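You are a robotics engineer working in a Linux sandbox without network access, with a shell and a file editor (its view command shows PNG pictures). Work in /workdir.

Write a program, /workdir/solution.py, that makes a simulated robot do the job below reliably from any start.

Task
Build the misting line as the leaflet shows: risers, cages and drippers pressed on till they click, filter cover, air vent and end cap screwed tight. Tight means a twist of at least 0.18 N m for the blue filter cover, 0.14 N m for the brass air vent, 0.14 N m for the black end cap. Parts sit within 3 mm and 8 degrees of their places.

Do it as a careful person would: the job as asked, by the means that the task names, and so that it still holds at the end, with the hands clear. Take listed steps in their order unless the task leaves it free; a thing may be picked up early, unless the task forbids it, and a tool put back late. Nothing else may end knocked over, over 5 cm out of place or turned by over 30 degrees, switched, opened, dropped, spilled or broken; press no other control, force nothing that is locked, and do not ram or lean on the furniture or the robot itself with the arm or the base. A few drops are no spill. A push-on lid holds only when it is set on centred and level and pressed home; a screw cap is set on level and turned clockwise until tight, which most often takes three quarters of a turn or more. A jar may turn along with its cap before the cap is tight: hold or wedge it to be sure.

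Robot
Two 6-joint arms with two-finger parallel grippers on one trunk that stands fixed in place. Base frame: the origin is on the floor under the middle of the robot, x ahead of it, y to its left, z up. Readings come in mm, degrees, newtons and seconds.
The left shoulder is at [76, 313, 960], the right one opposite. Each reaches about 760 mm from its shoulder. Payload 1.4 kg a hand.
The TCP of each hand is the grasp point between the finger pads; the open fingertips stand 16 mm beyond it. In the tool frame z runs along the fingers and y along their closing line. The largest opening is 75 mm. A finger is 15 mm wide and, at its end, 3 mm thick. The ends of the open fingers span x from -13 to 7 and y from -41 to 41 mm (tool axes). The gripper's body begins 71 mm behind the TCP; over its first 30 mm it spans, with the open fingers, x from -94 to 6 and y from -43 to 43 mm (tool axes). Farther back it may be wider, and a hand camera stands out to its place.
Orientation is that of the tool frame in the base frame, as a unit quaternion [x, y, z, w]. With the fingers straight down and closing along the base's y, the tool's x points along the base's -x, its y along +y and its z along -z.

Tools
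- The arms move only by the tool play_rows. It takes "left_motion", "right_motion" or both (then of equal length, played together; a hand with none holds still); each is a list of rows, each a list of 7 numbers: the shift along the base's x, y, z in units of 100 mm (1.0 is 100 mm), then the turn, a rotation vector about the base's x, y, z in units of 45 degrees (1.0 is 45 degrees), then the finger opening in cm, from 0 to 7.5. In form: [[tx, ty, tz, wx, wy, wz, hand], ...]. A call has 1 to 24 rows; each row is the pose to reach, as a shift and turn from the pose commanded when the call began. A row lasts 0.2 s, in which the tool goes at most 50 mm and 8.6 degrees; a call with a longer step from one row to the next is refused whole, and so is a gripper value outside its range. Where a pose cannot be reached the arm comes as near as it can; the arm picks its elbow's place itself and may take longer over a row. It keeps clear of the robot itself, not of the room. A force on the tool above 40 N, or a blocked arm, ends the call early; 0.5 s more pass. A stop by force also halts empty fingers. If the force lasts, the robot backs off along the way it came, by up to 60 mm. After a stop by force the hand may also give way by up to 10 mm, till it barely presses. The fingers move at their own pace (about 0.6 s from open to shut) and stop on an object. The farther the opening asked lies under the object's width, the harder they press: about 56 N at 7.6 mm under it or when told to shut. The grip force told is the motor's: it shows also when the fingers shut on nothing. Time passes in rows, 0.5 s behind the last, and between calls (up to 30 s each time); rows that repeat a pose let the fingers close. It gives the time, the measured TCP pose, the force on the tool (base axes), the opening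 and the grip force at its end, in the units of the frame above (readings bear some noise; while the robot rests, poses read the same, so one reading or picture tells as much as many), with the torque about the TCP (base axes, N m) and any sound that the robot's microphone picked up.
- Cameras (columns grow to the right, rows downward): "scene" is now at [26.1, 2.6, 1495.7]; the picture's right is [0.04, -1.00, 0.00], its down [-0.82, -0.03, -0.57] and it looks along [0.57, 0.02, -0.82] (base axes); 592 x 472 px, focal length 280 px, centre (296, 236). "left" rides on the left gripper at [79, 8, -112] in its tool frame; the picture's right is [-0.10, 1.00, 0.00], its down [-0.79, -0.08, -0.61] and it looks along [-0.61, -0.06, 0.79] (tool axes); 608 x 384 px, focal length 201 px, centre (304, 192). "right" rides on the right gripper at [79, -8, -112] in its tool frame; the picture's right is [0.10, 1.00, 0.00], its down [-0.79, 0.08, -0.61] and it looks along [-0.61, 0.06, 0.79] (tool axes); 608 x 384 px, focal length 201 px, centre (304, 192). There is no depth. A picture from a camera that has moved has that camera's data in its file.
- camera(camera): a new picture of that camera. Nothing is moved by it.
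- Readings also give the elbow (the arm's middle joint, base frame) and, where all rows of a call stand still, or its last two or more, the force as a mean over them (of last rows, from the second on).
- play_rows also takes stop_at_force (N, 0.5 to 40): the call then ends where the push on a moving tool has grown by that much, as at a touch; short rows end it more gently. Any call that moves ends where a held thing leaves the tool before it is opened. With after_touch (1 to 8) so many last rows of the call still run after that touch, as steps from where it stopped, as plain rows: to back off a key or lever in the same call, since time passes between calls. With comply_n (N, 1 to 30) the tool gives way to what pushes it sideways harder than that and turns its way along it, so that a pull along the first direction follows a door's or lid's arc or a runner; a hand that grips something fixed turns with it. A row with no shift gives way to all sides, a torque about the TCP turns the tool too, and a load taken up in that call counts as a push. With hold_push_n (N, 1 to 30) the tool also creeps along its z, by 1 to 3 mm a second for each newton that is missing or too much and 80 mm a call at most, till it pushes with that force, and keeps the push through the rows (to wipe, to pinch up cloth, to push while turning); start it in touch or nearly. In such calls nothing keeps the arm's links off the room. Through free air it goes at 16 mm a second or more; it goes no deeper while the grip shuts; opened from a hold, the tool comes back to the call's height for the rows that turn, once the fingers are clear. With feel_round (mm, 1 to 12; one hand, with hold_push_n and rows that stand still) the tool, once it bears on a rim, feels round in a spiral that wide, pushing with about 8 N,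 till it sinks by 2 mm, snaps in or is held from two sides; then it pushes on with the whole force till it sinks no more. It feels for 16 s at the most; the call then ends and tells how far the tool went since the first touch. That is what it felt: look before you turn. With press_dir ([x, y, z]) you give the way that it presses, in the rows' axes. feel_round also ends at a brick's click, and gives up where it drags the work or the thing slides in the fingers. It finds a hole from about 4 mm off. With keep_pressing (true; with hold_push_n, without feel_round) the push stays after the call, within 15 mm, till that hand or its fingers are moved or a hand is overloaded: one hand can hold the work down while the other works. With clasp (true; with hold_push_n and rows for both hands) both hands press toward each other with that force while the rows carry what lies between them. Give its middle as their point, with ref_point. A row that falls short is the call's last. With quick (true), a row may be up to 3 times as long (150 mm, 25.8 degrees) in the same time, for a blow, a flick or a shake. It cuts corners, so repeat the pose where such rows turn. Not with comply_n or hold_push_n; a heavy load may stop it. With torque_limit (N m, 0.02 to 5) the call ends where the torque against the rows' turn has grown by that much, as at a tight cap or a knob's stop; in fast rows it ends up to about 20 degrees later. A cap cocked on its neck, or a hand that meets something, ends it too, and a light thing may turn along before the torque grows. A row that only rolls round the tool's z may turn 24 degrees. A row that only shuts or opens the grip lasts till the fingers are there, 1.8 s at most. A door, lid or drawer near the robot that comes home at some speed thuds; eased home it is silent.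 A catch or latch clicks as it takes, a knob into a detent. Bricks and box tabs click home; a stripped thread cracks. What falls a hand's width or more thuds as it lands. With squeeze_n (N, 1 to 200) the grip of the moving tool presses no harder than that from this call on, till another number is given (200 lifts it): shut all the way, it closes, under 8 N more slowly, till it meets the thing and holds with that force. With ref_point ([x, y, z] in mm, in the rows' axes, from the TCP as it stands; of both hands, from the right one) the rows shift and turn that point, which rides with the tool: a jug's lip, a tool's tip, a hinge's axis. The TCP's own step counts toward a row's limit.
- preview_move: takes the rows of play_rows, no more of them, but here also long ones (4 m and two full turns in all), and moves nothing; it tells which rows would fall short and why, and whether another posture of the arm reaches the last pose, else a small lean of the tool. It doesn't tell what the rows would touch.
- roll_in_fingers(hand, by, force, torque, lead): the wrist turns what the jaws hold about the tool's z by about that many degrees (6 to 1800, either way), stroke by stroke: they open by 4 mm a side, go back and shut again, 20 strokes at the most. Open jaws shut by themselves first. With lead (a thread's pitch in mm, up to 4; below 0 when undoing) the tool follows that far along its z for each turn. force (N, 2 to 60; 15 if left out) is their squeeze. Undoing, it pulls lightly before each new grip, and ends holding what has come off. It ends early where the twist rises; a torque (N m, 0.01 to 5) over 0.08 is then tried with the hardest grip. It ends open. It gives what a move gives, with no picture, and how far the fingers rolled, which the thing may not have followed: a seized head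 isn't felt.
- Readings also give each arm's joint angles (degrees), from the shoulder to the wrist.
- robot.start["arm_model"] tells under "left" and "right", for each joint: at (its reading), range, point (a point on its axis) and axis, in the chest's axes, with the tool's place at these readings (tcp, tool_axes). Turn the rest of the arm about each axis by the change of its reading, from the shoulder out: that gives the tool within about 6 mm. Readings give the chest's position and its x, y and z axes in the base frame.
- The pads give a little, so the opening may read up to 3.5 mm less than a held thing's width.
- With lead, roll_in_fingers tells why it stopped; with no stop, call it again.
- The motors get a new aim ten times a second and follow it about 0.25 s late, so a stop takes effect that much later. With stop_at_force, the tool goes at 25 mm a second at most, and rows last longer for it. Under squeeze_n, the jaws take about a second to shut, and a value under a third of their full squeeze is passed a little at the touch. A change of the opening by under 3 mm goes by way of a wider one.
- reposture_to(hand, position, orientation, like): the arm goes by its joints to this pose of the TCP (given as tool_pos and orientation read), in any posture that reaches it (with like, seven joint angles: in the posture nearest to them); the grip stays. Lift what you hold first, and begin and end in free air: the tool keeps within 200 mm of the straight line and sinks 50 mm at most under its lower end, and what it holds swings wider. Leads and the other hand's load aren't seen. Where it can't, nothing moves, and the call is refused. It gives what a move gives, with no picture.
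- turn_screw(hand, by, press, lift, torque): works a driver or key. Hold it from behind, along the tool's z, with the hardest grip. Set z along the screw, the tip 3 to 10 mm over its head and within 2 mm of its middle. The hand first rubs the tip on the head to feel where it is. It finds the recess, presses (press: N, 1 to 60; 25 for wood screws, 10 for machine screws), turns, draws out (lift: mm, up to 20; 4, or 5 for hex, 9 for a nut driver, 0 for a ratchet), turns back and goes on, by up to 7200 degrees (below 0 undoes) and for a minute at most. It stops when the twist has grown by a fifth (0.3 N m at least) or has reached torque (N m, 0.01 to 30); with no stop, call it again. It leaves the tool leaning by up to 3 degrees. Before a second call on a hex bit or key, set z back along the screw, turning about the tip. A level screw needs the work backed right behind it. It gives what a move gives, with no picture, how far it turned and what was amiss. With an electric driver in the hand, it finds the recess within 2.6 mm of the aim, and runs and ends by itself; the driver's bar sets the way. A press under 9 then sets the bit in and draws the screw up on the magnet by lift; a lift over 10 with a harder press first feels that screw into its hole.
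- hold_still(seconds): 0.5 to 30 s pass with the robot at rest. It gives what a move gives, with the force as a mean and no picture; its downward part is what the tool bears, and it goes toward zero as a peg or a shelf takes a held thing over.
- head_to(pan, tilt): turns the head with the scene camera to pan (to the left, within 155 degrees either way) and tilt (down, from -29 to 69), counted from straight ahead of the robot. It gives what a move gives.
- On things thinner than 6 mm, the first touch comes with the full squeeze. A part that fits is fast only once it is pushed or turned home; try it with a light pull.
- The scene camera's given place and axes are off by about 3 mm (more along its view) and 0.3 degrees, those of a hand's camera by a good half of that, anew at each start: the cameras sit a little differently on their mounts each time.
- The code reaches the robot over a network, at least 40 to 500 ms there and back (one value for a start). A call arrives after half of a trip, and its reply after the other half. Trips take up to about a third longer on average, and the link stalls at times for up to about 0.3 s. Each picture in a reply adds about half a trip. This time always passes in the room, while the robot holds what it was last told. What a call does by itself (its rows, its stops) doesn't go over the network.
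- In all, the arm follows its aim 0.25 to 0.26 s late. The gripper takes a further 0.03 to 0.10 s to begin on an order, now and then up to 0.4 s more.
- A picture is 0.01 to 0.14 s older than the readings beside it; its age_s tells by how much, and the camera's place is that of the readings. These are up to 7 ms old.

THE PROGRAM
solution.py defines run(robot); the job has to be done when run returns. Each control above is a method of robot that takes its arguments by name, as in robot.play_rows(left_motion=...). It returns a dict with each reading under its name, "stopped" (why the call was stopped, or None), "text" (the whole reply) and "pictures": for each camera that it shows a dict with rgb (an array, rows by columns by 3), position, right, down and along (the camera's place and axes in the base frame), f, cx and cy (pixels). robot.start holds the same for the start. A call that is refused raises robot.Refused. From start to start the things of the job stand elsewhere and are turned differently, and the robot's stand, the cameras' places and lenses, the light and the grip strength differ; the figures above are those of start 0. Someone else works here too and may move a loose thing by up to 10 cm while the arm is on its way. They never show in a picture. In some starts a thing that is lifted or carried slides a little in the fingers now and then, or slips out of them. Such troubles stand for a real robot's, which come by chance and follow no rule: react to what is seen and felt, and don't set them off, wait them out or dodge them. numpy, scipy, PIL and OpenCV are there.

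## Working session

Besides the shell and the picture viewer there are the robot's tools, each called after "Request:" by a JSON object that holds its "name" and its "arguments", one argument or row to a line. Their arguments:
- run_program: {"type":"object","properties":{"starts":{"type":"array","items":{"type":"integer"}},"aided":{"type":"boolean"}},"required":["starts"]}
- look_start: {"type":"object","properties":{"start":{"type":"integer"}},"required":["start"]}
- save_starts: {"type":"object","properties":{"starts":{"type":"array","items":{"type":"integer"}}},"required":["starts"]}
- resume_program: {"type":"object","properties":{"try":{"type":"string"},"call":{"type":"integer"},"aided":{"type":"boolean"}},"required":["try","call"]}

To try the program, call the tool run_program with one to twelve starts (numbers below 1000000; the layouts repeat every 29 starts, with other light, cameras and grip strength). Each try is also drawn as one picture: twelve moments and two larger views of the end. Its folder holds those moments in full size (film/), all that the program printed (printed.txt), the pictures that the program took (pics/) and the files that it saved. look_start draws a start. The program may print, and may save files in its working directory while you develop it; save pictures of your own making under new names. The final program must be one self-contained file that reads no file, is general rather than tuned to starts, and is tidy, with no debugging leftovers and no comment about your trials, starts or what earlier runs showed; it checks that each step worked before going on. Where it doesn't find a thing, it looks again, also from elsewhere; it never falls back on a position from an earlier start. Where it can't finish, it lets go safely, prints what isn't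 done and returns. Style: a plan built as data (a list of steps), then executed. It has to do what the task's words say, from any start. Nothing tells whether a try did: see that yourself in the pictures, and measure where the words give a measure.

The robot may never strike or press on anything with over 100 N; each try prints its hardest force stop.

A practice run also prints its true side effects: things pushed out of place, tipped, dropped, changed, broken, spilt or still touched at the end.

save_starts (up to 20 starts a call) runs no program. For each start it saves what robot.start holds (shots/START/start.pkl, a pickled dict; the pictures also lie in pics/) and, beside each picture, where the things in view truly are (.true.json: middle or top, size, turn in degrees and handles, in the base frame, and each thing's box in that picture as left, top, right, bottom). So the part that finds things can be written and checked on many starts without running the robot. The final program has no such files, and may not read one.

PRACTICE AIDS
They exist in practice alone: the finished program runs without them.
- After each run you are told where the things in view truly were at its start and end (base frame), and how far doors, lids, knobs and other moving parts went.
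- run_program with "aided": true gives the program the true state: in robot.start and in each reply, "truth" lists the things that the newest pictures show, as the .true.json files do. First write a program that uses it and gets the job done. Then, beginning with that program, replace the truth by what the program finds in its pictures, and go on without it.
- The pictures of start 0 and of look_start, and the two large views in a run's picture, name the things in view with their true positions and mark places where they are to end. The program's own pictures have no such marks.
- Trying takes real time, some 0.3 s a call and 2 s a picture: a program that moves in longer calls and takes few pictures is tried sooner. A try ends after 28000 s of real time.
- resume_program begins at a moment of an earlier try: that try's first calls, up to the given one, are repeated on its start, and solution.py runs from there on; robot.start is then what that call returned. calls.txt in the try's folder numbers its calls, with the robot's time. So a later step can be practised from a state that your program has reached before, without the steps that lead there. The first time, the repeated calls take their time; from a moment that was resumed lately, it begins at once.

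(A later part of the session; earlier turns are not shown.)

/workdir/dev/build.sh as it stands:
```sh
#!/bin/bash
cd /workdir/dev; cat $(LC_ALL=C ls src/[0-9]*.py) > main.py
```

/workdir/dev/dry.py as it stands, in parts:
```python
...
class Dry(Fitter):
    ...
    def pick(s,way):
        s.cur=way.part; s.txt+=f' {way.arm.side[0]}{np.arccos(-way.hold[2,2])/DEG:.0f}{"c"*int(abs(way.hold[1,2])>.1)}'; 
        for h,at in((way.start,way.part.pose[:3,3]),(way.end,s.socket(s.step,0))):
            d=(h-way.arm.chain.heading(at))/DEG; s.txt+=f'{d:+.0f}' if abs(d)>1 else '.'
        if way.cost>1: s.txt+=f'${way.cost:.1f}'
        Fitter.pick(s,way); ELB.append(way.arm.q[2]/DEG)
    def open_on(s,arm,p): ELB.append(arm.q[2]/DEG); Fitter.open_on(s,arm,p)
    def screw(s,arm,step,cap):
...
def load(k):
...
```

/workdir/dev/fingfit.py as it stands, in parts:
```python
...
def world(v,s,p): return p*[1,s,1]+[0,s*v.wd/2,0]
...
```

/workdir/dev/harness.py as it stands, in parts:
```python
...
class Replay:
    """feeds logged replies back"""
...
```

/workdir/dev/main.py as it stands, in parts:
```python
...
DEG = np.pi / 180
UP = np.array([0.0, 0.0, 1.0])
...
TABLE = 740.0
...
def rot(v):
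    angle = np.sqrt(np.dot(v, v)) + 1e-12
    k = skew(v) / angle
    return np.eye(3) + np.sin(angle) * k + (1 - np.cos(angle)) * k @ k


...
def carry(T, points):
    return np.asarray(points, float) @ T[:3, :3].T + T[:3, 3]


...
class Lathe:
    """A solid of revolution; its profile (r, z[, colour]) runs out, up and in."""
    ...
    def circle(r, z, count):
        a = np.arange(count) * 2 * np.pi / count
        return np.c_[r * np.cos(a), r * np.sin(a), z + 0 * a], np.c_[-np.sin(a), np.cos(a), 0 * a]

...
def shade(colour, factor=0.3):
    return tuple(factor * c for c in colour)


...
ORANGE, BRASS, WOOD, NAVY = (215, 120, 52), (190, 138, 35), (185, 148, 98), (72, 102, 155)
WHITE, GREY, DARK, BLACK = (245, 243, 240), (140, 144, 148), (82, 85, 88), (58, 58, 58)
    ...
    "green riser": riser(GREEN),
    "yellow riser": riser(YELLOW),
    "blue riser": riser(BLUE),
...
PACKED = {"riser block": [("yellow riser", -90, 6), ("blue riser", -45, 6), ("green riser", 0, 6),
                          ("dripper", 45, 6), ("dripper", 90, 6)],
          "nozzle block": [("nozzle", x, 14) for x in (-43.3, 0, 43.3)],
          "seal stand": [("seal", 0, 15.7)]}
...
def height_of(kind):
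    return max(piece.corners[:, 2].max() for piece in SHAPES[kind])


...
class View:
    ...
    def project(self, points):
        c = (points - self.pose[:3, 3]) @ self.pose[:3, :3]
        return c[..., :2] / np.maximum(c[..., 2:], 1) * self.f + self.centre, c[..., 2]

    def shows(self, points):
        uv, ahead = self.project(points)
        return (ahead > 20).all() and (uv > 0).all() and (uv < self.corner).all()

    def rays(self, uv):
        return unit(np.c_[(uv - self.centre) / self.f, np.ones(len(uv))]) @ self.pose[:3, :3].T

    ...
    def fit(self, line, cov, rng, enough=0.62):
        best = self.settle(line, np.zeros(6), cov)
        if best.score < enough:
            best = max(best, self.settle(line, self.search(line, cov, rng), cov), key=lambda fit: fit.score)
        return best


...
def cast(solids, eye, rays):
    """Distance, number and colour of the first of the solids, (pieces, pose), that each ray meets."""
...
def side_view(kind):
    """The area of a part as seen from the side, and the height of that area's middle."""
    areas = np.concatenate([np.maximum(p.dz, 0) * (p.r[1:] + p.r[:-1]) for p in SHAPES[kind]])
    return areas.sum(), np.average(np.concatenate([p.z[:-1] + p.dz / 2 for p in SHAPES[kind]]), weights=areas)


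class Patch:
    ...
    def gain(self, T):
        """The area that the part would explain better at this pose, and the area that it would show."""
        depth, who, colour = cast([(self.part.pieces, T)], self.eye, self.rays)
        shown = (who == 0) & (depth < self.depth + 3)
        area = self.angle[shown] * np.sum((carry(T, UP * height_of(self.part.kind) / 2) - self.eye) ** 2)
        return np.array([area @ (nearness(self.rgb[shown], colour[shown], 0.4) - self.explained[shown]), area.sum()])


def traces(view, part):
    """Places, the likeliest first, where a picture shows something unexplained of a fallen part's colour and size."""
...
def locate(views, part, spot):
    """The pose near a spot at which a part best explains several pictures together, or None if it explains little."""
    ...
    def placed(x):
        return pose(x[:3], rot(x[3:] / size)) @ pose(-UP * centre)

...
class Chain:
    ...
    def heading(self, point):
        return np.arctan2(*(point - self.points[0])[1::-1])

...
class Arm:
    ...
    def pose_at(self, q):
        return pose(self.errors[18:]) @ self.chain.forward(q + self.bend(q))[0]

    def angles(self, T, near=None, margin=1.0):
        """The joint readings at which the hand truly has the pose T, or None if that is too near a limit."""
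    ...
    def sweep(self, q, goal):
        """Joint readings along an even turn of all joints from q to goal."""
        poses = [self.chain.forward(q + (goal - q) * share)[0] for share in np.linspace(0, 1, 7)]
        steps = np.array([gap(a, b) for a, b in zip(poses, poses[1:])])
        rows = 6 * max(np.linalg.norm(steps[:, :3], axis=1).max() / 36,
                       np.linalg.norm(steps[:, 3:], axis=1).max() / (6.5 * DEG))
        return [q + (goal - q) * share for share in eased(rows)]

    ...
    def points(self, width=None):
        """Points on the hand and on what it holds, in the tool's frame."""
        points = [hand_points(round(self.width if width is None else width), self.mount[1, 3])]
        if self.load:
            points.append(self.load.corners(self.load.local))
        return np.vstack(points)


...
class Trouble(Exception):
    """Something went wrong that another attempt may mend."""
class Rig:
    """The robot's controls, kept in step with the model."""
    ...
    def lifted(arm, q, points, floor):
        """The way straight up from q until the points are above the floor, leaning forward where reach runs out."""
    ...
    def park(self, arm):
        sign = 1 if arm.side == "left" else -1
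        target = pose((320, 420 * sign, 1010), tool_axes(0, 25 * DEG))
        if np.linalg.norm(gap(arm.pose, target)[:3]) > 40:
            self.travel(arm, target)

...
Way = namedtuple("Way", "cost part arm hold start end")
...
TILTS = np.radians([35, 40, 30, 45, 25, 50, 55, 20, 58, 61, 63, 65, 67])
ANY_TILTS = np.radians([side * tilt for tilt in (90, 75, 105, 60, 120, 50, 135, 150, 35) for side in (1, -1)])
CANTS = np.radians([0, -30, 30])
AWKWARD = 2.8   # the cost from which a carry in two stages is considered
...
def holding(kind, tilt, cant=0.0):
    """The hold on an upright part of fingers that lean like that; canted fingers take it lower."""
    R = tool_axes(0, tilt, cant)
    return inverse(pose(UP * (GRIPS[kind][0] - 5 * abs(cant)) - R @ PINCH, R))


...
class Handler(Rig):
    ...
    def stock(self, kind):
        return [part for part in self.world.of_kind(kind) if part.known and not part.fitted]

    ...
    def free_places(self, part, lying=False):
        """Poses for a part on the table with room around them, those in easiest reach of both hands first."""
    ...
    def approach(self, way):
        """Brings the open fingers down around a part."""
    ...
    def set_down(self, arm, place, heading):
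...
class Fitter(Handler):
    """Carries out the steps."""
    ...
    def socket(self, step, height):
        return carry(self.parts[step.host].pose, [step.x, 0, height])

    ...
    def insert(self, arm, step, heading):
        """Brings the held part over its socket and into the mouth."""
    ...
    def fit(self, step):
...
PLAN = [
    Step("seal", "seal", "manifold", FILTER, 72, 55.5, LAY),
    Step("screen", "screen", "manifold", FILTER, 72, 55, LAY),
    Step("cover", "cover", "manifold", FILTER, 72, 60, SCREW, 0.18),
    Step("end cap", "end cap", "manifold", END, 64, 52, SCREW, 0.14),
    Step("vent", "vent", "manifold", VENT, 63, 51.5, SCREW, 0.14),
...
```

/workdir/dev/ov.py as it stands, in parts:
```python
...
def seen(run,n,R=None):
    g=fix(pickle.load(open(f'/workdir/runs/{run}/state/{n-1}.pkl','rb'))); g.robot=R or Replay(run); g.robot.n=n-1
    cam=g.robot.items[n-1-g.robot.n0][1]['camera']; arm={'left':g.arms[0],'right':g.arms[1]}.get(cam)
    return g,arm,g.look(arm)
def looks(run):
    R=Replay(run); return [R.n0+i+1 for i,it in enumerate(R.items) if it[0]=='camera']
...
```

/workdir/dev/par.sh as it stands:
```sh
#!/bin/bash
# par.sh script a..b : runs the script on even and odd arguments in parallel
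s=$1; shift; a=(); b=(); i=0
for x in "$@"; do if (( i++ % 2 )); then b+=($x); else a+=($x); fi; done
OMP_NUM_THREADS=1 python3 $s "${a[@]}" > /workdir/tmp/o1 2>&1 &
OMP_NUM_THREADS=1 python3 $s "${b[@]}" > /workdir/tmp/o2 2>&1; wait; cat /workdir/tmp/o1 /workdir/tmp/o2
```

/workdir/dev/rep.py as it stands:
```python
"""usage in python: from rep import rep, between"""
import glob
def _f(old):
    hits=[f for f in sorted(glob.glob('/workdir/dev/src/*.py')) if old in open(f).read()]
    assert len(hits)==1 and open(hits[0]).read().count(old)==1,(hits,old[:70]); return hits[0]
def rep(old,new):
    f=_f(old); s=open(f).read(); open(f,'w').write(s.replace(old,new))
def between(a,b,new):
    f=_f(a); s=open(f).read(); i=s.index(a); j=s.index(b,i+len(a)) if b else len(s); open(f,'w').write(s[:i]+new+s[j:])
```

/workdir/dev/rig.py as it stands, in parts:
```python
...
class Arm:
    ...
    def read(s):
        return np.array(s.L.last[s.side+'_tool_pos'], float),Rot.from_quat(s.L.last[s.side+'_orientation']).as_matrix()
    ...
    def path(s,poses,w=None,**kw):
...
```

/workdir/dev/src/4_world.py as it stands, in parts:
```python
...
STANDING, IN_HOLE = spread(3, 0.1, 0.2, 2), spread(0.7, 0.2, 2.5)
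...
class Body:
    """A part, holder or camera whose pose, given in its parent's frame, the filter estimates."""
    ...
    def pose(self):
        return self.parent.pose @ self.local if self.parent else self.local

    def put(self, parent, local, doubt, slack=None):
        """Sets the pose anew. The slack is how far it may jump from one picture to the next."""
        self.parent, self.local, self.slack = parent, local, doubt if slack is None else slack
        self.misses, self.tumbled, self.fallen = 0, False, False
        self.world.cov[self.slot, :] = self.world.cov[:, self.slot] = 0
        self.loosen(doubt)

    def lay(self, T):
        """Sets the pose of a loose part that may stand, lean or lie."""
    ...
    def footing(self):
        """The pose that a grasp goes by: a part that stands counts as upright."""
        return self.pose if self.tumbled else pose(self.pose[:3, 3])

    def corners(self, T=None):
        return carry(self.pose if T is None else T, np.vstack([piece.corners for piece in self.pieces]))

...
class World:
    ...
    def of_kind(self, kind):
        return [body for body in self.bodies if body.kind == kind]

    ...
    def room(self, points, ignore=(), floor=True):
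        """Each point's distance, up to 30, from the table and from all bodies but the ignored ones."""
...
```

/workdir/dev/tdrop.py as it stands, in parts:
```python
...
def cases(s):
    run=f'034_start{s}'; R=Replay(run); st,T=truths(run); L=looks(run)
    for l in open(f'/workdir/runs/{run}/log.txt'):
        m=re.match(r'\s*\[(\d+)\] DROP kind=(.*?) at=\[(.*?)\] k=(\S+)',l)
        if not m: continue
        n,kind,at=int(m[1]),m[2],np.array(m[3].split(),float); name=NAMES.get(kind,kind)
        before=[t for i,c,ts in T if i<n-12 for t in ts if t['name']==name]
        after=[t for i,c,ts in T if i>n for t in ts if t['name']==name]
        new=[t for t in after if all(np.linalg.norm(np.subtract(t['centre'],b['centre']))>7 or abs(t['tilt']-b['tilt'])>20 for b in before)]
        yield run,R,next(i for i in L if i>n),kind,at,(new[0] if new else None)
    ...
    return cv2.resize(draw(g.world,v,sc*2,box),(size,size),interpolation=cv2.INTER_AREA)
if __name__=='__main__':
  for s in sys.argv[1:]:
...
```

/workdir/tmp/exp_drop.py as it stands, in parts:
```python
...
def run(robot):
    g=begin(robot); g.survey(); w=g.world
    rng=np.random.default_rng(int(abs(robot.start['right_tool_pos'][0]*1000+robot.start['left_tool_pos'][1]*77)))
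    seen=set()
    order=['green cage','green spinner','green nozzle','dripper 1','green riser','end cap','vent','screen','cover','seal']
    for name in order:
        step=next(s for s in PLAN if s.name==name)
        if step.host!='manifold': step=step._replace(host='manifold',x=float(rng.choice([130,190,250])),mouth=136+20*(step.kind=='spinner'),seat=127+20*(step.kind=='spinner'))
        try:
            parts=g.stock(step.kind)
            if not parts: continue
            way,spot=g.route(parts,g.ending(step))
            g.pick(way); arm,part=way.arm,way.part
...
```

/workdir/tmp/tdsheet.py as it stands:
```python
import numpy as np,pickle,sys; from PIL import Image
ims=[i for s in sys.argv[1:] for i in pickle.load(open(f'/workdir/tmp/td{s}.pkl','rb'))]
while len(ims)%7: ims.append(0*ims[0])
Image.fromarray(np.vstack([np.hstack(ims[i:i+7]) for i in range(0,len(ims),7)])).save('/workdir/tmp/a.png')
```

```bash
cd /workdir/dev; ./build.sh; cat > tloc.py <<'E'
"""tloc.py starts : multi-view location of the dropped parts from the final lookouts"""
import sys; sys.path.insert(0,'/workdir/dev'); sys.path.insert(0,'/workdir/tmp')
from tdrop import *
def shot(v,b,T,size=100):
    h=height_of(b.kind)/2; c,a=v.project(carry(T,UP*h)); r=max((h+14),30)*v.f/a; sc=size/2/r
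    M=np.array([[sc,0,size/2-sc*c[0]],[0,sc,size/2-sc*c[1]]]); im=cv2.warpAffine(np.clip(v.rgb,0,255).astype(np.uint8),M,(size,size),flags=cv2.INTER_CUBIC)
    if T is not None:
        g=np.mgrid[:size,:size].T.reshape(-1,2); m=(cast([(b.pieces,T)],v.pose[:3,3],v.rays((g-M[:,2])/sc))[1]==0).reshape(size,size).astype(np.uint8)
        im[(cv2.dilate(m,np.ones((3,3)))-m)>0]=(0,255,255)
        p=v.project(carry(T,[[0,0,2*h]]))[0][0]*sc+M[:,2]; cv2.circle(im,tuple(int(x) for x in p),2,(255,0,255),-1)
    return np.ascontiguousarray(im[::-1,::-1])
def cached(s):
    f=f'/workdir/tmp/cache/drop{s}.pkl'
    if not os.path.exists(f):
        run=f'034_start{s}'; R=Replay(run); L=looks(run)
        hs=[i for i in L if R.items[i-1][1]['camera']=='scene'][-3:]; V=[]
        for n in [i for i in L if i>=hs[0]]:
            g,arm,v=seen(run,n,R); g.robot=None; v.slopes={}; V.append(v)
        pickle.dump((V,[c[2:] for c in cases(s)]),open(f,'wb'))
    return pickle.load(open(f,'rb'))
if __name__=='__main__':
 kinds=os.environ.get('KINDS','').split(',')
 for s in sys.argv[1:]:
    V,C=cached(s); ims=[]; w=V[-1].camera.world
    for n,kind,at,t in C:
        if kinds!=[''] and kind not in kinds: continue
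        found=[]; b=Body(w,kind); b.lost_at=at
        for h,ps in PACKED.items():
            for k,x,z in ps:
                if k==kind and not b.home: b.home=(w.of_kind(h)[0],pose((x,0,z)))
        for v in V:
            traces(v,b); found+= [(a,p,v.camera.parent is None) for a,p in b.dbg]
        ref=np.array(t['centre']) if t else np.r_[at[:2],750]
        near=[f for f in found if np.linalg.norm((f[1]-ref)[:2])<(35 if t else 60)]
        far=sorted([f for f in found if np.linalg.norm((f[1]-ref)[:2])>(45 if t else 70)],key=lambda f:-f[0])
        txt=f"{s} {kind:11s} {'t%d z%d'%(t['tilt'],t['centre'][2]-740) if t else '?':9s} hits {len(near)}({sum(f[2] for f in near)}) {max([f[0] for f in near],default=0):.2f} false {len(far)} "+' '.join(f'{f[0]:.2f}@{f[1][0]:.0f},{f[1][1]:.0f}' for f in far[:1])
        for tag,lst in (('',near),('F',far)):
          if lst:
            spot=max(lst,key=lambda f:f[0])[1]
            vs=sorted([v for v in V if v.camera.parent and v.shows(spot+np.array([[25,25,0],[-25,-25,0],[25,-25,0],[-25,25,0]]))],key=lambda v:np.linalg.norm(v.pose[:3,3]-spot))[:3]
            if len(vs)>1:
                t0=time.time(); ok=locate(vs,b,spot) is not None; P,q,ar,ex=b.dbg; m=carry(P,UP*height_of(kind)/2)
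                txt+=f" |{tag} {time.time()-t0:.1f}s {'OK' if ok else 'no'} q{q:.2f} a{ar:.2f} x{ex:.2f} t{np.degrees(np.arccos(P[2,2])):.0f} z{m[2]-740:.0f}"+(f" e{np.linalg.norm(m-t['centre']):.0f}" if t and not tag else '')
                if ok or not tag:
                    im=np.hstack([shot(v,b,P) for v in vs[:2]]); cv2.putText(im,f'{s} {kind} {tag}{"" if ok else "no"}',(2,10),0,.4,(255,255,0)); ims.append(im)
        print(txt,flush=True)
    pickle.dump(ims,open(f'/workdir/tmp/td{s}.pkl','wb'))
E
time ./par.sh tloc.py 0 1 3 6; python3 ../tmp/tdsheet.py 0 1 3 6
```

```text
0 cage        t90 z15   hits 5(3) 0.40 false 5 0.07@615,-461 |F 3.4s no q0.27 a1.58 x1.02 t51 z23
0 spinner     t180 z5   hits 11(3) 0.40 false 30 0.11@422,20 | 1.3s OK q0.49 a1.46 x1.25 t174 z5 e8 |F 1.4s no q-0.00 a1.49 x-0.06 t178 z5
0 nozzle      t80 z9    hits 11(3) 0.29 false 7 0.06@473,-8 | 2.3s OK q0.62 a1.03 x1.29 t84 z7 e8 |F 1.9s OK q0.29 a1.03 x1.39 t105 z22
0 dripper     ?         hits 9(4) 0.30 false 1 0.02@428,245 | 2.4s OK q0.50 a1.13 x1.26 t3 z23 |F 1.0s no q0.00 a0.00 x0.00 t0 z24
0 green riser ?         hits 8(3) 0.25 false 4 0.19@557,177 | 3.7s OK q0.52 a0.88 x0.86 t0 z49 |F 2.4s no q0.57 a0.15 x0.89 t4 z43
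0 screen      ?         hits 4(3) 0.13 false 4 0.15@522,459 | 2.9s OK q0.37 a0.85 x0.46 t59 z32 |F 3.8s OK q0.38 a1.04 x0.24 t93 z14
0 cover       t93 z27   hits 6(3) 0.24 false 0  | 5.0s OK q0.68 a0.96 x0.97 t93 z25 e7
0 seal        t180 z2   hits 10(7) 0.17 false 13 0.08@473,6 | 1.5s no q0.19 a1.08 x0.19 t31 z15 e15 |F 2.6s OK q0.38 a0.99 x0.26 t28 z6
3 cage        t90 z15   hits 6(3) 0.39 false 16 0.32@439,-120 | 3.3s OK q0.69 a1.52 x1.14 t87 z15 e7 |F 4.4s no q0.23 a1.17 x0.32 t130 z25
3 spinner     t0 z5     hits 7(3) 0.40 false 39 0.11@426,-23 |F 1.1s OK q0.67 a1.50 x1.77 t177 z5
3 nozzle      t90 z8    hits 7(3) 0.19 false 15 0.08@560,-20 | 2.0s OK q0.56 a0.54 x1.43 t85 z7 e10 |F 3.0s no q0.26 a1.06 x1.55 t144 z11
3 dripper     t90 z12   hits 12(3) 0.33 false 3 0.02@568,204 | 4.4s OK q0.60 a1.18 x1.50 t86 z11 e8 |F 2.5s no q0.00 a0.00 x0.00 t0 z24
3 green riser t0 z44    hits 4(3) 0.32 false 5 0.28@595,92 | 5.0s OK q0.54 a0.89 x1.06 t1 z43 e8 |F 8.8s no q0.20 a0.64 x0.30 t48 z56
3 end cap     ?         hits 7(3) 0.38 false 15 0.15@410,-189 | 3.1s OK q0.63 a1.75 x1.92 t1 z8 |F 2.5s no q-0.01 a1.34 x-0.04 t42 z43
3 vent        ?         hits 0(0) 0.00 false 4 0.10@383,153
3 screen      t90 z12   hits 8(3) 0.31 false 6 0.16@537,457 | 3.9s OK q0.41 a0.72 x0.81 t90 z12 e8 |F 2.7s OK q0.40 a0.99 x0.21 t125 z36
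3 seal        ?         hits 21(9) 0.25 false 23 0.09@557,-18 | 4.1s OK q0.49 a3.84 x1.27 t2 z18 |F 4.3s OK q0.36 a1.34 x0.36 t10 z-2
1 cage        t90 z15   hits 5(3) 0.37 false 11 0.12@473,-57 |F 3.5s no q0.08 a1.35 x0.28 t102 z14
1 spinner     ?         hits 8(3) 0.40 false 28 0.16@393,-139 | 1.4s OK q0.60 a1.52 x1.41 t179 z5
1 nozzle      t39 z28   hits 10(3) 0.40 false 12 0.06@477,-19 | 2.5s OK q0.63 a0.95 x1.05 t115 z19 e10 |F 2.0s no q0.28 a0.98 x1.68 t116 z20
1 dripper     ?         hits 9(3) 0.26 false 7 0.02@545,234 | 2.6s OK q0.45 a1.13 x1.30 t5 z24 |F 2.3s no q0.00 a0.00 x0.00 t0 z24
1 green riser t109 z25  hits 12(3) 0.16 false 0  | 5.6s OK q0.44 a0.71 x1.18 t109 z24 e3
1 end cap     ?         hits 0(0) 0.00 false 34 0.30@473,-57 |F 3.0s OK q0.37 a1.67 x1.71 t4 z9
1 vent        ?         hits 0(0) 0.00 false 12 0.11@510,206 |F 3.4s OK q0.43 a0.64 x1.59 t92 z12
1 screen      t0 z35    hits 0(0) 0.00 false 8 0.17@597,308 |F 3.9s no q0.12 a0.34 x0.27 t130 z43
1 cover       ?         hits 0(0) 0.00 false 5 0.21@575,421 |F 3.0s OK q0.52 a0.75 x0.97 t91 z26
1 seal        t15 z9    hits 18(6) 0.26 false 15 0.08@480,3 | 5.1s OK q0.53 a4.34 x1.19 t11 z6 e4 |F 3.6s OK q0.34 a0.98 x0.26 t149 z6
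6 cage        t180 z21  hits 5(3) 0.31 false 18 0.13@552,-118 |F 4.6s OK q0.37 a1.64 x0.72 t100 z16
6 spinner     t0 z25    hits 9(3) 0.40 false 36 0.12@532,232 | 1.6s no q0.16 a1.47 x1.56 t4 z25 e3 |F 1.4s OK q0.64 a1.18 x0.31 t70 z10
6 nozzle      t0 z34    hits 10(3) 0.29 false 13 0.08@451,109 | 1.9s OK q0.62 a1.01 x1.41 t5 z35 e3 |F 2.6s OK q0.65 a1.07 x0.73 t93 z9
6 dripper     ?         hits 12(3) 0.32 false 6 0.03@514,262 | 3.4s OK q0.51 a1.11 x1.46 t1 z24 |F 1.8s no q0.00 a0.00 x0.00 t0 z23
6 green riser ?         hits 8(3) 0.25 false 5 0.25@591,117 | 4.0s OK q0.56 a0.88 x1.14 t1 z50 |F 5.8s OK q0.53 a0.93 x1.04 t0 z48
6 end cap     ?         hits 10(3) 0.31 false 13 0.06@583,-240 | 3.5s OK q0.56 a1.82 x2.55 t4 z8 |F 2.6s no q0.10 a0.51 x0.61 t83 z18
6 vent        t93 z13   hits 9(3) 0.12 false 3 0.01@511,-137 | 3.8s OK q0.43 a1.03 x1.76 t91 z12 e1 |F 2.7s no q-0.06 a0.64 x-0.39 t4 z22
6 screen      t90 z12   hits 8(3) 0.39 false 5 0.04@522,459 | 4.5s OK q0.37 a0.80 x0.63 t90 z12 e23 |F 4.2s OK q0.38 a1.02 x0.22 t101 z19
6 cover       t93 z27   hits 4(3) 0.20 false 2 0.09@583,435 | 6.6s OK q0.69 a0.75 x1.06 t94 z26 e2 |F 3.7s OK q0.68 a0.75 x1.07 t93 z26
6 seal        t180 z2   hits 8(4) 0.21 false 16 0.09@540,-12 | 3.2s OK q0.52 a3.94 x1.31 t1 z2 e2 |F 3.7s no q0.15 a1.31 x0.17 t47 z21
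real	2m17.992s
user	4m7.290s
sys	0m5.020s
```

View /workdir/tmp/a.png

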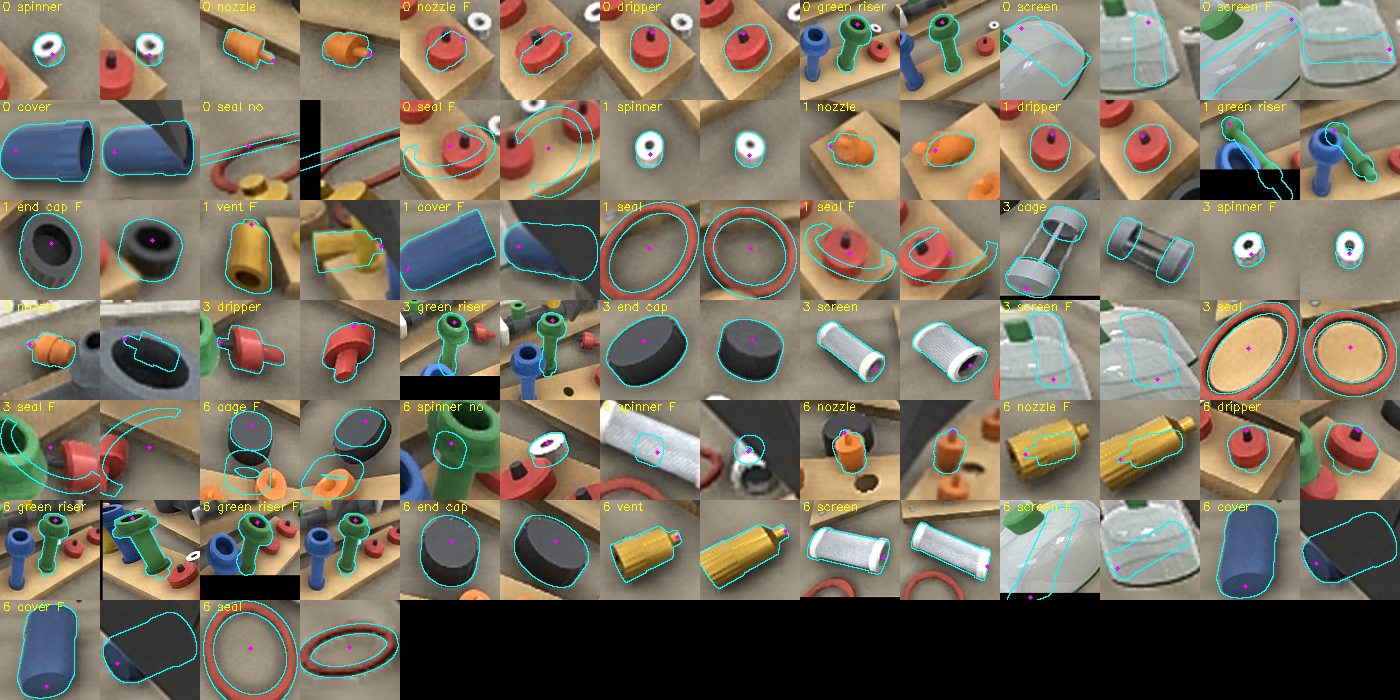

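```bash
cd /workdir/dev; python3 - <<'E'
from rep import rep, between
between('''    gain, shown = sum(patch.gain(placed(best))''', None, '''    gain, shown = sum(patch.gain(placed(best)) for patch in patches)
    alike = sum(patch.evidence.sum() * np.sum((middle - patch.eye) ** 2) for patch in patches)
    part.dbg = placed(best), gain / (shown + 1), shown / len(views) / area, gain / (alike + 1)  # DEV
    return placed(best) if gain > max(0.3 * shown, 0.5 * alike) and shown > 0.4 * area * len(views) else None


''')
rep('''    "cover": [Lathe(NAVY, [(0, 0), (27.4, 0), (27.4, 19), (25.5, 19), (24.5, 69.1), (20, 78),
                           (0, 78, shade(NAVY, 1.2))])],
    "end cap": [Lathe(BLACK, [(0, 0), (16.7, 0), (16.7, 16.9), (0, 16.9, shade(BLACK, 1.2))])],
    "vent": [Lathe(BRASS, [(0, 0), (13.45, 0), (13.45, 13.2), (12.5, 13.2), (12.5, 33.6), (5, 38), (5, 43.9),
                          (0, 43.9)])],''','''    "cover": [cap(NAVY, 20.5, 70, [(27.4, 0), (27.4, 19), (25.5, 19), (24.5, 69.1), (20, 78),
                                   (0, 78, shade(NAVY, 1.2))])],
    "end cap": [cap(BLACK, 11, 13, [(16.7, 0), (16.7, 16.9), (0, 16.9, shade(BLACK, 1.2))])],
    "vent": [cap(BRASS, 7.5, 13, [(13.45, 0), (13.45, 13.2), (12.5, 13.2), (12.5, 33.6), (5, 38), (5, 43.9),
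                                  (0, 43.9)])],''')
rep('''def manifold():''','''def cap(colour, bore, depth, outside):
    return Lathe(colour, [(0, depth), (bore, depth, shade(colour, 0.4)), (bore, 0, shade(colour, 0.5))] + outside)


def manifold():''')
E
./build.sh; KINDS="end cap,vent,cover" ./par.sh tloc.py 1 2 5 6 7 8;  python3 ../tmp/tdsheet.py 1 2 5 6 7 8
```

```text
1 end cap     ?         hits 0(0) 0.00 false 34 0.30@473,-57 |F 3.1s OK q0.38 a1.67 x1.78 t175 z9
1 vent        ?         hits 0(0) 0.00 false 12 0.11@510,206 |F 3.5s OK q0.44 a0.64 x1.63 t93 z12
1 cover       ?         hits 0(0) 0.00 false 5 0.21@575,421 |F 3.8s OK q0.54 a0.75 x1.02 t92 z26
5 end cap     t0 z9     hits 7(3) 0.40 false 15 0.05@504,-303 | 1.9s OK q0.69 a1.79 x1.76 t3 z8 e2 |F 2.1s no q0.01 a1.51 x0.05 t13 z13
5 vent        t93 z13   hits 8(3) 0.08 false 2 0.03@571,-7 | 2.6s OK q0.45 a1.06 x1.68 t92 z12 e2 |F 4.7s no q0.18 a0.48 x1.15 t92 z-4
5 cover       t93 z27   hits 5(3) 0.27 false 6 0.20@804,292 | 7.0s OK q0.76 a1.01 x1.04 t93 z25 e4 |F 7.4s OK q0.75 a1.01 x1.03 t93 z25
7 end cap     ?         hits 6(3) 0.40 false 10 0.07@465,-244 | 1.9s OK q0.68 a1.78 x1.79 t2 z8 |F 1.3s no q-0.06 a0.75 x-0.40 t85 z16
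7 vent        ?         hits 0(0) 0.00 false 0 
7 cover       ?         hits 0(0) 0.00 false 6 0.18@528,386 |F 5.7s OK q0.66 a0.92 x1.13 t92 z27
2 end cap     ?         hits 7(3) 0.35 false 8 0.15@409,-178 | 2.8s OK q0.64 a1.75 x1.99 t3 z8
2 vent        t93 z13   hits 9(3) 0.19 false 2 0.01@522,-155 | 5.0s OK q0.44 a0.81 x1.46 t95 z12 e8 |F 2.6s no q-0.15 a0.54 x-1.10 t1 z21
2 cover       t93 z27   hits 0(0) 0.00 false 1 0.09@651,452 |F 6.2s OK q0.80 a0.59 x0.96 t93 z24
6 end cap     ?         hits 10(3) 0.31 false 13 0.06@583,-240 | 3.3s OK q0.56 a1.82 x2.56 t4 z8 |F 2.6s no q0.10 a0.49 x0.59 t83 z18
6 vent        t93 z13   hits 9(3) 0.12 false 3 0.01@511,-137 | 3.6s OK q0.43 a1.03 x1.78 t92 z12 e1 |F 2.5s no q-0.06 a0.64 x-0.39 t4 z22
6 cover       t93 z27   hits 4(3) 0.20 false 2 0.09@583,435 | 6.6s OK q0.69 a0.75 x1.06 t94 z26 e2 |F 3.8s OK q0.68 a0.75 x1.07 t93 z26
8 end cap     t0 z9     hits 5(3) 0.40 false 5 0.10@549,-44 | 2.1s OK q0.67 a1.79 x1.74 t2 z8 e4 |F 3.2s no q0.03 a1.81 x0.51 t9 z9
8 vent        t93 z-727 hits 0(0) 0.00 false 0 
8 cover       t93 z27   hits 0(0) 0.00 false 0 
```

View /workdir/tmp/a.png

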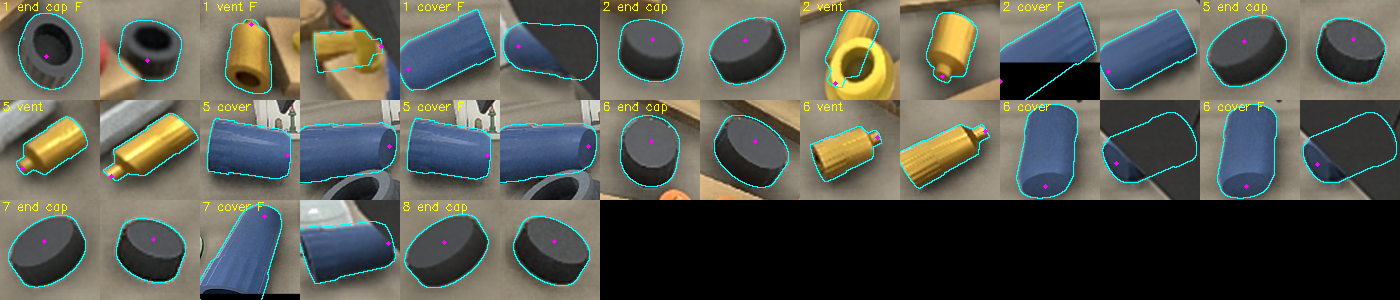

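```bash
cd /workdir/dev; cat > dry2.py <<'E'
"""kinematic dry run with fallen parts"""
from dry import *
import collections
def rest(kind,b,xy,yaw,inv):
    h=side_view(kind)[1]; best=None
    for t in ([180] if inv else range(60,121)):
        T=pose(R=rot(UP*yaw)@rot([0,t*DEG,0]))@pose(-UP*h); z=-b.corners(T)[:,2].min()
        if not best or z<best[0]: best=(z,pose([*xy,TABLE+z])@T)
    return best[1]
NAMES=['screen','cover','end cap','vent','dripper 1','yellow riser','yellow nozzle','yellow spinner','yellow cage']
if __name__=='__main__':
  names=os.environ.get('STEPS'); names=names.split(',') if names else NAMES
  for k in map(int,sys.argv[1:]):
    g0=load(k); g0.wide=(0,0); g0.cur=None; g0.least=30; rng=np.random.default_rng(k+int(os.environ.get('SEED',0)))
    for a in g0.arms: g0.park(a)
    for step in PLAN:
        if step.name in names:
          for rep_ in range(2):
            g=pickle.loads(pickle.dumps(g0)); w=g.world; ps=g.stock(step.kind); p=ps[0]
            for o in ps[1:]: o.fitted=True
            a,b=p.pose[:2,3],g.socket(step,0)[:2]
            for _ in range(200):
                xy=a+(b-a)*rng.random()+rng.normal(size=2)*55; yaw=rng.random()*2*np.pi
                inv=step.kind=='end cap' and rep_ or step.kind=='cage' and rng.random()<.15
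                T=rest(step.kind,p,xy,yaw,inv)
                if w.room(p.corners(T),[p],floor=False).min()>0 and xy[0]>370: break
            p.lay(T); g.step=step; g.txt=''; g.least=30; t1=time.time(); rm=w.room(p.corners(T),[p],floor=False).min()
            try: g.fit(step); ok='ok'
            except Trouble as e: ok=f'FAIL {e}'
            print(f'{k} {step.kind:12s} ({xy[0]:.0f},{xy[1]:.0f}) yaw{(yaw/DEG+180)%360-180:+.0f} t{np.arccos(T[2,2])/DEG:.0f} r{rm:.0f} {time.time()-t1:.0f}s {ok[:16]}{g.txt} room {g.least:.0f}',flush=True)
        p=next(b for b in g0.world.of_kind(step.kind) if not b.fitted); p.put(g0.parts[step.host],pose((step.x,0,step.seat)),STANDING); p.fitted=True; g0.parts[step.name]=p
E
time timeout 560 ./par.sh dry2.py 4 15
```

```text
real	9m20.007s
user	0m0.003s
sys	0m0.003s
```

```bash
cd /workdir/dev; ps aux | grep dry2 | grep -v grep; cat ../tmp/o1 ../tmp/o2; cmp ../solution.py ../tmp/final_v1.py && echo "solution is v1"
```

```text
4 screen       (617,322) yaw+29 t90 r6 55s ok l120c+41+56$1.4 l58+37. room 6
4 screen       (499,245) yaw-15 t90 r7 28s ok l105c+307+329$1.4 l67+47.$2.1 room -1
4 cover        (636,317) yaw+166 t93 r3 12s FAIL no free way l35+181-124$1.5 room 4
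4 cover        (629,360) yaw+15 t93 r30 47s ok l120-5+7$1.2 l67+46.$2.8<70> room 11
4 end cap      (505,-43) yaw+141 t90 r15 278s ok l60+220+222 r67+305+40$3.8<60> room 4
15 screen       (543,294) yaw+124 t90 r12 1s ok l58+4. room 6
15 screen       (540,278) yaw-40 t90 r11 73s ok l120c+49+56 l61+50. room 4
15 cover        (661,332) yaw-148 t93 r8 45s ok l50+191+83$1.8 l45..$1.1<120> room 11
15 cover        (570,307) yaw-118 t93 r12 71s ok l90+185+189$1.0 l67+408.$2.3<80> room 7
15 end cap      (511,-74) yaw+123 t90 r7 177s ok l50+222+222 r55+322.$2.5<120> room 5
solution is v1
```

```bash
cd /workdir/dev; diff <(sed -n '/def way/,/def approach/p' ../tmp/src_v1/7_handling.py) /dev/null | cut -c3-
```

```text
61d0
    def way(self, parts, ending, source=None, cant=0.0):
        """The best Way to carry one of the parts; ending(arm, part, hold) gives the stance at the far end."""
        best = None
        for tilt, arm in itertools.product(TILTS, self.arms):
            cost, hold = 0.6 * abs(tilt - TILTS[0]), holding(parts[0].kind, tilt, cant)
            if best and cost > best.cost:
                continue
            starts = [(self.stance(arm, part, hold, part.pose[:3, 3] if source is None else source), part)
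                      for part in parts]
            start, part = min([pair for pair in starts if pair[0]], key=lambda pair: pair[0], default=(None, None))
            end = start and ending(arm, part, hold)
            if end and (not best or cost + start[0] + end[0] < best.cost):
                best = Way(cost + start[0] + end[0], part, arm, hold, start[1], end[1])
        return best

    def stock(self, kind):
        return [part for part in self.world.of_kind(kind) if part.known and not part.fitted]

    def search(self, kind):
        """Looks for parts of a kind, with the head's camera and then from one place after another with the hands'."""
        for arm in self.arms:
            self.park(arm)
        for pan, tilt in HEAD_POSES:
            self.turn_head(pan, tilt)
            self.recognise(self.look())
            if self.stock(kind):
                return self.stock(kind)
        for arm, spots in zip(self.arms, LOOKOUTS):
            for spot in spots:
                self.look_at(arm, carry(self.world.line.pose, [*spot, 0]), 230)
                if self.stock(kind):
                    return self.stock(kind)
        raise Trouble(f"no {kind} is in sight")

    def free_spots(self, part):
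        """Places on the table with room around them, those in easiest reach of both hands first."""
        spots = np.array([(x, y, TABLE) for x in range(370, 560, 15) for y in range(-300, 301, 15)], float)
        room = np.min([self.world.room(spots + [x, y, 8], [part], floor=False)
                       for x, y in ((0, 0), (-25, 0), (0, 22), (0, -22))], axis=0)
        spots = spots[room > 27]
        return spots[np.argsort(np.linalg.norm(spots[:, :2] - [430, 0], axis=1))]

    def route(self, parts, ending):
        """The best Way for one of the parts. Where one carry is too awkward, it ends at a spot on the table."""
        best, stop = self.way(parts, ending), None
        least = best.cost if best else np.inf
        for cant, part in itertools.product(CANTS, parts):
            if least > AWKWARD and self.way([part], lambda *_: (0, 0), cant=cant):
                for spot in self.free_spots(part)[::5][:24]:
                    first = self.way([part], lambda arm, _, hold: self.stance(arm, part, hold, spot), cant=cant)
                    second = first and self.way([part], ending, spot)
                    if second:
                        cost = first.cost + second.cost + 0.5 + abs(cant)
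                        if cost < least:
                            best, stop, least = first, spot, cost
                        break
        if best is None:
            raise Trouble(f"no way to bring a {parts[0].kind} to its place")
        return best, stop

    def approach(self, way):
```

```bash
cd /workdir/dev; python3 - <<'E'
from rep import rep, between
between('''    def way(self, parts, ending, source=None''','''    def stock(self''','''    def at(self, place=None):
        """Gives the stances of a hand, a part and a hold at a place, or where the part is."""
        return remembered(lambda arm, part, hold: self.stance(arm, part, hold, part.footing() if place is None else place))

    def way(self, parts, beginning, ending, cant=0.0, tilts=TILTS):
        """The best Way to carry one of the parts; beginning and ending give the stances at its two ends."""
        best = None
        for tilt, arm in itertools.product(tilts, self.arms):
            cost, hold = 0.6 * abs(abs(tilt) - tilts[0]), holding(parts[0].kind, tilt, cant)
            if best and cost > best.cost:
                continue
            starts = [(beginning(arm, part, hold), part) for part in parts]
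            start, part = min([pair for pair in starts if pair[0]], key=lambda pair: pair[0], default=(None, None))
            end = start and ending(arm, part, hold)
            if end and (not best or cost + start[0] + end[0] < best.cost):
                best = Way(cost + start[0] + end[0], part, arm, hold, start[1], end[1])
        return best

''')
between('''    def free_places(self, part, lying=False):''','''    def approach(self, way):''','''    def free_places(self, part, lying=False):
        """Poses for a part on the table with room around them, those in easiest reach of both hands first."""
        spots = np.array([(x, y, TABLE) for x in range(370, 560, 15) for y in range(-300, 301, 15)], float)
        room = np.min([self.world.room(spots + [x, y, 8], [part], floor=False)
                       for x, y in ((0, 0), (-25, 0), (0, 22), (0, -22))], axis=0)
        spots = spots[room > 27]
        while len(spots):
            spot = spots[np.argmin(np.linalg.norm(spots[:, :2] - [430, 0], axis=1))]
            spots = spots[np.linalg.norm(spots - spot, axis=1) > 55]
            yield pose(spot)
            for yaw in CROSSWISE if lying else ():
                T = pose(R=rot(UP * yaw) @ rot([0, 90 * DEG, 0])) @ pose(-UP * height_of(part.kind) / 2)
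                T = pose(spot - UP * part.corners(T)[:, 2].min()) @ T
                if self.world.room(part.corners(T), [part], floor=False).min() > 12:
                    yield T

    def stopovers(self, part, here, ending, cant):
        """Carries by way of the table: the cost of each, its first Way, and the place where that ends."""
        tilts = ANY_TILTS if part.tumbled else TILTS
        if self.way([part], here, lambda *_: (0, 0), cant, tilts):
            for place in self.free_places(part, part.tumbled):
                first = self.way([part], here, self.at(place), cant, tilts)
                second = first and self.way([part], self.at(place), ending)
                if second:
                    yield first.cost + second.cost + 0.5 + abs(cant), first, place

    def route(self, parts, ending):
        """The best Way for one of the parts. Where one carry is too awkward, it ends at a place on the table."""
        here, ending = self.at(), remembered(ending)
        direct = self.way(parts, here, ending)
        best = (direct.cost if direct else np.inf, direct, None)
        for cant, part in itertools.product(CANTS, parts):
            if best[0] > AWKWARD + 2 * (part.tumbled and best[2] is not None):
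                options = itertools.islice(self.stopovers(part, here, ending, cant), 5 if part.tumbled else 1)
                best = min([best, *options], key=lambda option: option[0])
        if best[1] is None:
            raise Trouble(f"no way to bring a {parts[0].kind} to its place")
        return best[1:]

''')
rep('''CANTS = np.radians([0, -30, 30])''','''CANTS = np.radians([0, -30, 30])
CROSSWISE = np.radians([90, -90, 135, -135, 45, -45])       # ways to lay a part down for a new grip''')
rep('''def headroom(part):''','''def remembered(stance):
    """The same function of a hand, a part and a hold, worked out only once for each."""
    known = {}

    def lookup(arm, part, hold):
        key = (arm, part, hold.tobytes())
        if key not in known:
            known[key] = stance(arm, part, hold)
        return known[key]
    return lookup


def headroom(part):''')
rep('''self.way(caps, self.ending(step)) if caps''','''self.way(caps, self.at(), self.ending(step)) if caps''')
rep('''        for place in itertools.chain(self.free_places(part), self.free_places(part, True)):
            stance = self.stance(arm, part, part.local, place)''','''        for place in itertools.chain(self.free_places(part), self.free_places(part, lying=True)):
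            stance = self.stance(arm, part, part.local, place)''')
E
python3 - <<'E'
s=open('/workdir/dev/dry.py').read()
s=s.replace("d=(h-way.arm.chain.heading(at))/DEG; s.txt","d=((h-way.arm.chain.heading(at))/DEG+180)%360-180; s.txt")
s=s.replace("    def open_on(s,arm,p):","    def set_down(s,arm,place,h): s.txt+=' [up]' if place[2,2]>.9 else f' [lie{np.degrees(np.arctan2(place[1,2],place[0,2])):.0f}]'; Fitter.set_down(s,arm,place,h)\n    def open_on(s,arm,p):")
open('/workdir/dev/dry.py','w').write(s)
E
./build.sh; export STEPS="screen,dripper 1,yellow riser,yellow nozzle,yellow cage"; (for k in 4 15; do OMP_NUM_THREADS=1 timeout 400 python3 dry2.py $k > ../tmp/d$k.txt 2>&1 & done; wait); cat ../tmp/d4.txt ../tmp/d15.txt
```

```text
4 screen       (617,322) yaw+29 t90 r6 15s ok l135.+7$1.1 [lie45] l67+19. room 6
4 screen       (499,245) yaw-15 t90 r7 19s ok l105c-53-31$1.1 [lie45] l67+19. room 3
4 dripper      (428,-9) yaw-129 t90 r4 1s ok l65+38-12 room 1
4 dripper      (508,-52) yaw+78 t90 r9 8s ok r105-30-22 [lie135] r61-37-6 room 4
4 yellow riser (498,83) yaw+180 t85 r4 6s ok l50-161-102$1.1 [up] l50.. room 5
4 yellow riser (553,84) yaw+123 t85 r1 3s FAIL no way to b room 30
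4 nozzle       (688,-17) yaw-133 t90 r6 2s FAIL no way to b room 30
4 nozzle       (701,1) yaw-83 t90 r21 1s FAIL no way to b room 30
4 cage         (557,-61) yaw+115 t90 r6 10s FAIL no free way l50-148-153 [lie135] r61-37. room 8
4 cage         (557,-189) yaw-45 t90 r5 10s ok r105-8-31 [lie45] l67+44.$1.1 room 3
15 screen       (543,294) yaw+124 t90 r12 1s ok l58+4. room 6
15 screen       (540,278) yaw-40 t90 r11 8s ok l120.+7 [lie-135] l61+49. room 4
15 dripper      (543,-85) yaw-12 t90 r1 3s FAIL no way to b room 30
15 dripper      (570,26) yaw+123 t90 r3 10s ok l60c-135-131$1.1 [lie135] r61-39. room 1
15 yellow riser (468,179) yaw+102 t85 r1 1s ok l67+5+6$1.5 room 3
15 yellow riser (564,62) yaw+75 t85 r2 8s ok r135-43-31$2.1 [lie90] r67-28. room 2
15 nozzle       (563,9) yaw-92 t90 r14 3s FAIL no way to b room 30
15 nozzle       (474,22) yaw+116 t90 r2 4s FAIL no way to b room 30
15 cage         (469,-170) yaw+53 t90 r13 7s FAIL no free way r120-19-31$1.0 [lie135] r61-36. room 3
15 cage         (709,-132) yaw+159 t90 r15 2s FAIL no way to b room 30
```

```bash
cd /workdir/dev; python3 - <<'E'
s=open('dry2.py').read()
s=s.replace("            try: g.fit(step); ok='ok'\n            except Trouble as e: ok=f'FAIL {e}'","            keep=pickle.dumps(g)\n            try: g.fit(step); ok='ok'\n            except Trouble as e: ok=f'FAIL {e}'; os.makedirs('/workdir/tmp/fails',exist_ok=True); open(f'/workdir/tmp/fails/{k}_{step.kind.split()[-1]}_{xy[0]:.0f}.pkl','wb').write(keep)")
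open('dry2.py','w').write(s)
E
export STEPS="screen,dripper 1,yellow riser,yellow nozzle,yellow cage"; (for k in 4 15; do OMP_NUM_THREADS=1 timeout 400 python3 dry2.py $k > ../tmp/d$k.txt 2>&1 & done; wait); ls ../tmp/fails
cat > ../tmp/f1.py <<'E'
import sys; sys.path.insert(0,'/workdir/dev')
from dry2 import *
for f in sys.argv[1:]:
    g=pickle.load(open(f'/workdir/tmp/fails/{f}.pkl','rb')); tr=Rig.travel
    def travel(s,arm,target,opening=None):
        try: return tr(s,arm,target,opening)
        except Trouble:
            q,goal=arm.here(),arm.angles(target,margin=.3); pts=arm.points(); print(f,g.txt,'q',q/DEG,'goal',goal/DEG,'load',arm.load and arm.load.kind)
            for fl in (850,900,950):
                up,down=(s.lifted(arm,at,pts,fl) for at in (q,goal)); over=arm.sweep(up[-1],down[-1])
                print(fl,len(up),len(down),np.array([s.world.room(carry(arm.pose_at(at),pts),[arm.load]).min() for at in over]).round())
            raise
    Dry.travel=travel
    try: g.fit(g.step)
    except Trouble as e: print(e)
print(g.arms[0].chain.limits/DEG)
E
python3 ../tmp/f1.py 4_cage_557 15_cage_469
```

```text
15_cage_469.pkl
15_cage_709.pkl
15_dripper_543.pkl
15_nozzle_474.pkl
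15_nozzle_563.pkl
4_cage_557.pkl
4_nozzle_688.pkl
4_nozzle_701.pkl
4_riser_553.pkl
4_cage_557  l50-148-153 [lie135] r61-37. q [ 56.08  63.21  62.04  60.84 118.4  -77.41] goal [30.8  46.81 61.57  9.99 90.    0.  ] load cage
850 6 1 [30. 30. 30. 30. 30. 30. 30. 30. 30. 30. 30. 30. 30. 30. 30. 30. 30. 23. 16.  7.  1. 13. 21. 24.]
900 8 1 [30. 30. 30. 30. 30. 30. 30. 30. 30. 30. 30. 30. 30. 30. 30. 30. 30. 26. 18.  8.  5. 15. 21. 24.]
950 1 5 [19. 16. 12. 11. 14. 17. 20. 24. 29. 30. 30. 30. 30. 30. 30. 30. 28. 20. 15.  8. 20. 30. 30. 30.]
no free way
15_cage_469  r120-19-31$1.0 [lie135] r61-36. q [ 56.    62.97  62.54  60.53 118.43 -77.5 ] goal [30.9  46.72 61.73  9.92 90.01 -0.  ] load cage
850 6 1 [30. 30. 30. 30. 30. 30. 30. 30. 30. 30. 30. 30. 30. 30. 30. 30. 30. 23. 15.  7.  1. 13. 21. 24.]
900 8 1 [30. 30. 30. 30. 30. 30. 30. 30. 30. 30. 30. 30. 30. 30. 30. 30. 30. 26. 18.  8.  5. 15. 21. 24.]
950 1 5 [25. 27. 26. 21. 18. 17. 20. 24. 29. 30. 30. 30. 30. 30. 30. 30. 28. 20. 15.  7. 20. 30. 30. 30.]
no free way
[[-148.  173.]
 [ -88.  118.]
 [   2.  175.]
 [ -88.   88.]
 [   2.  178.]
 [-118.  118.]]
```

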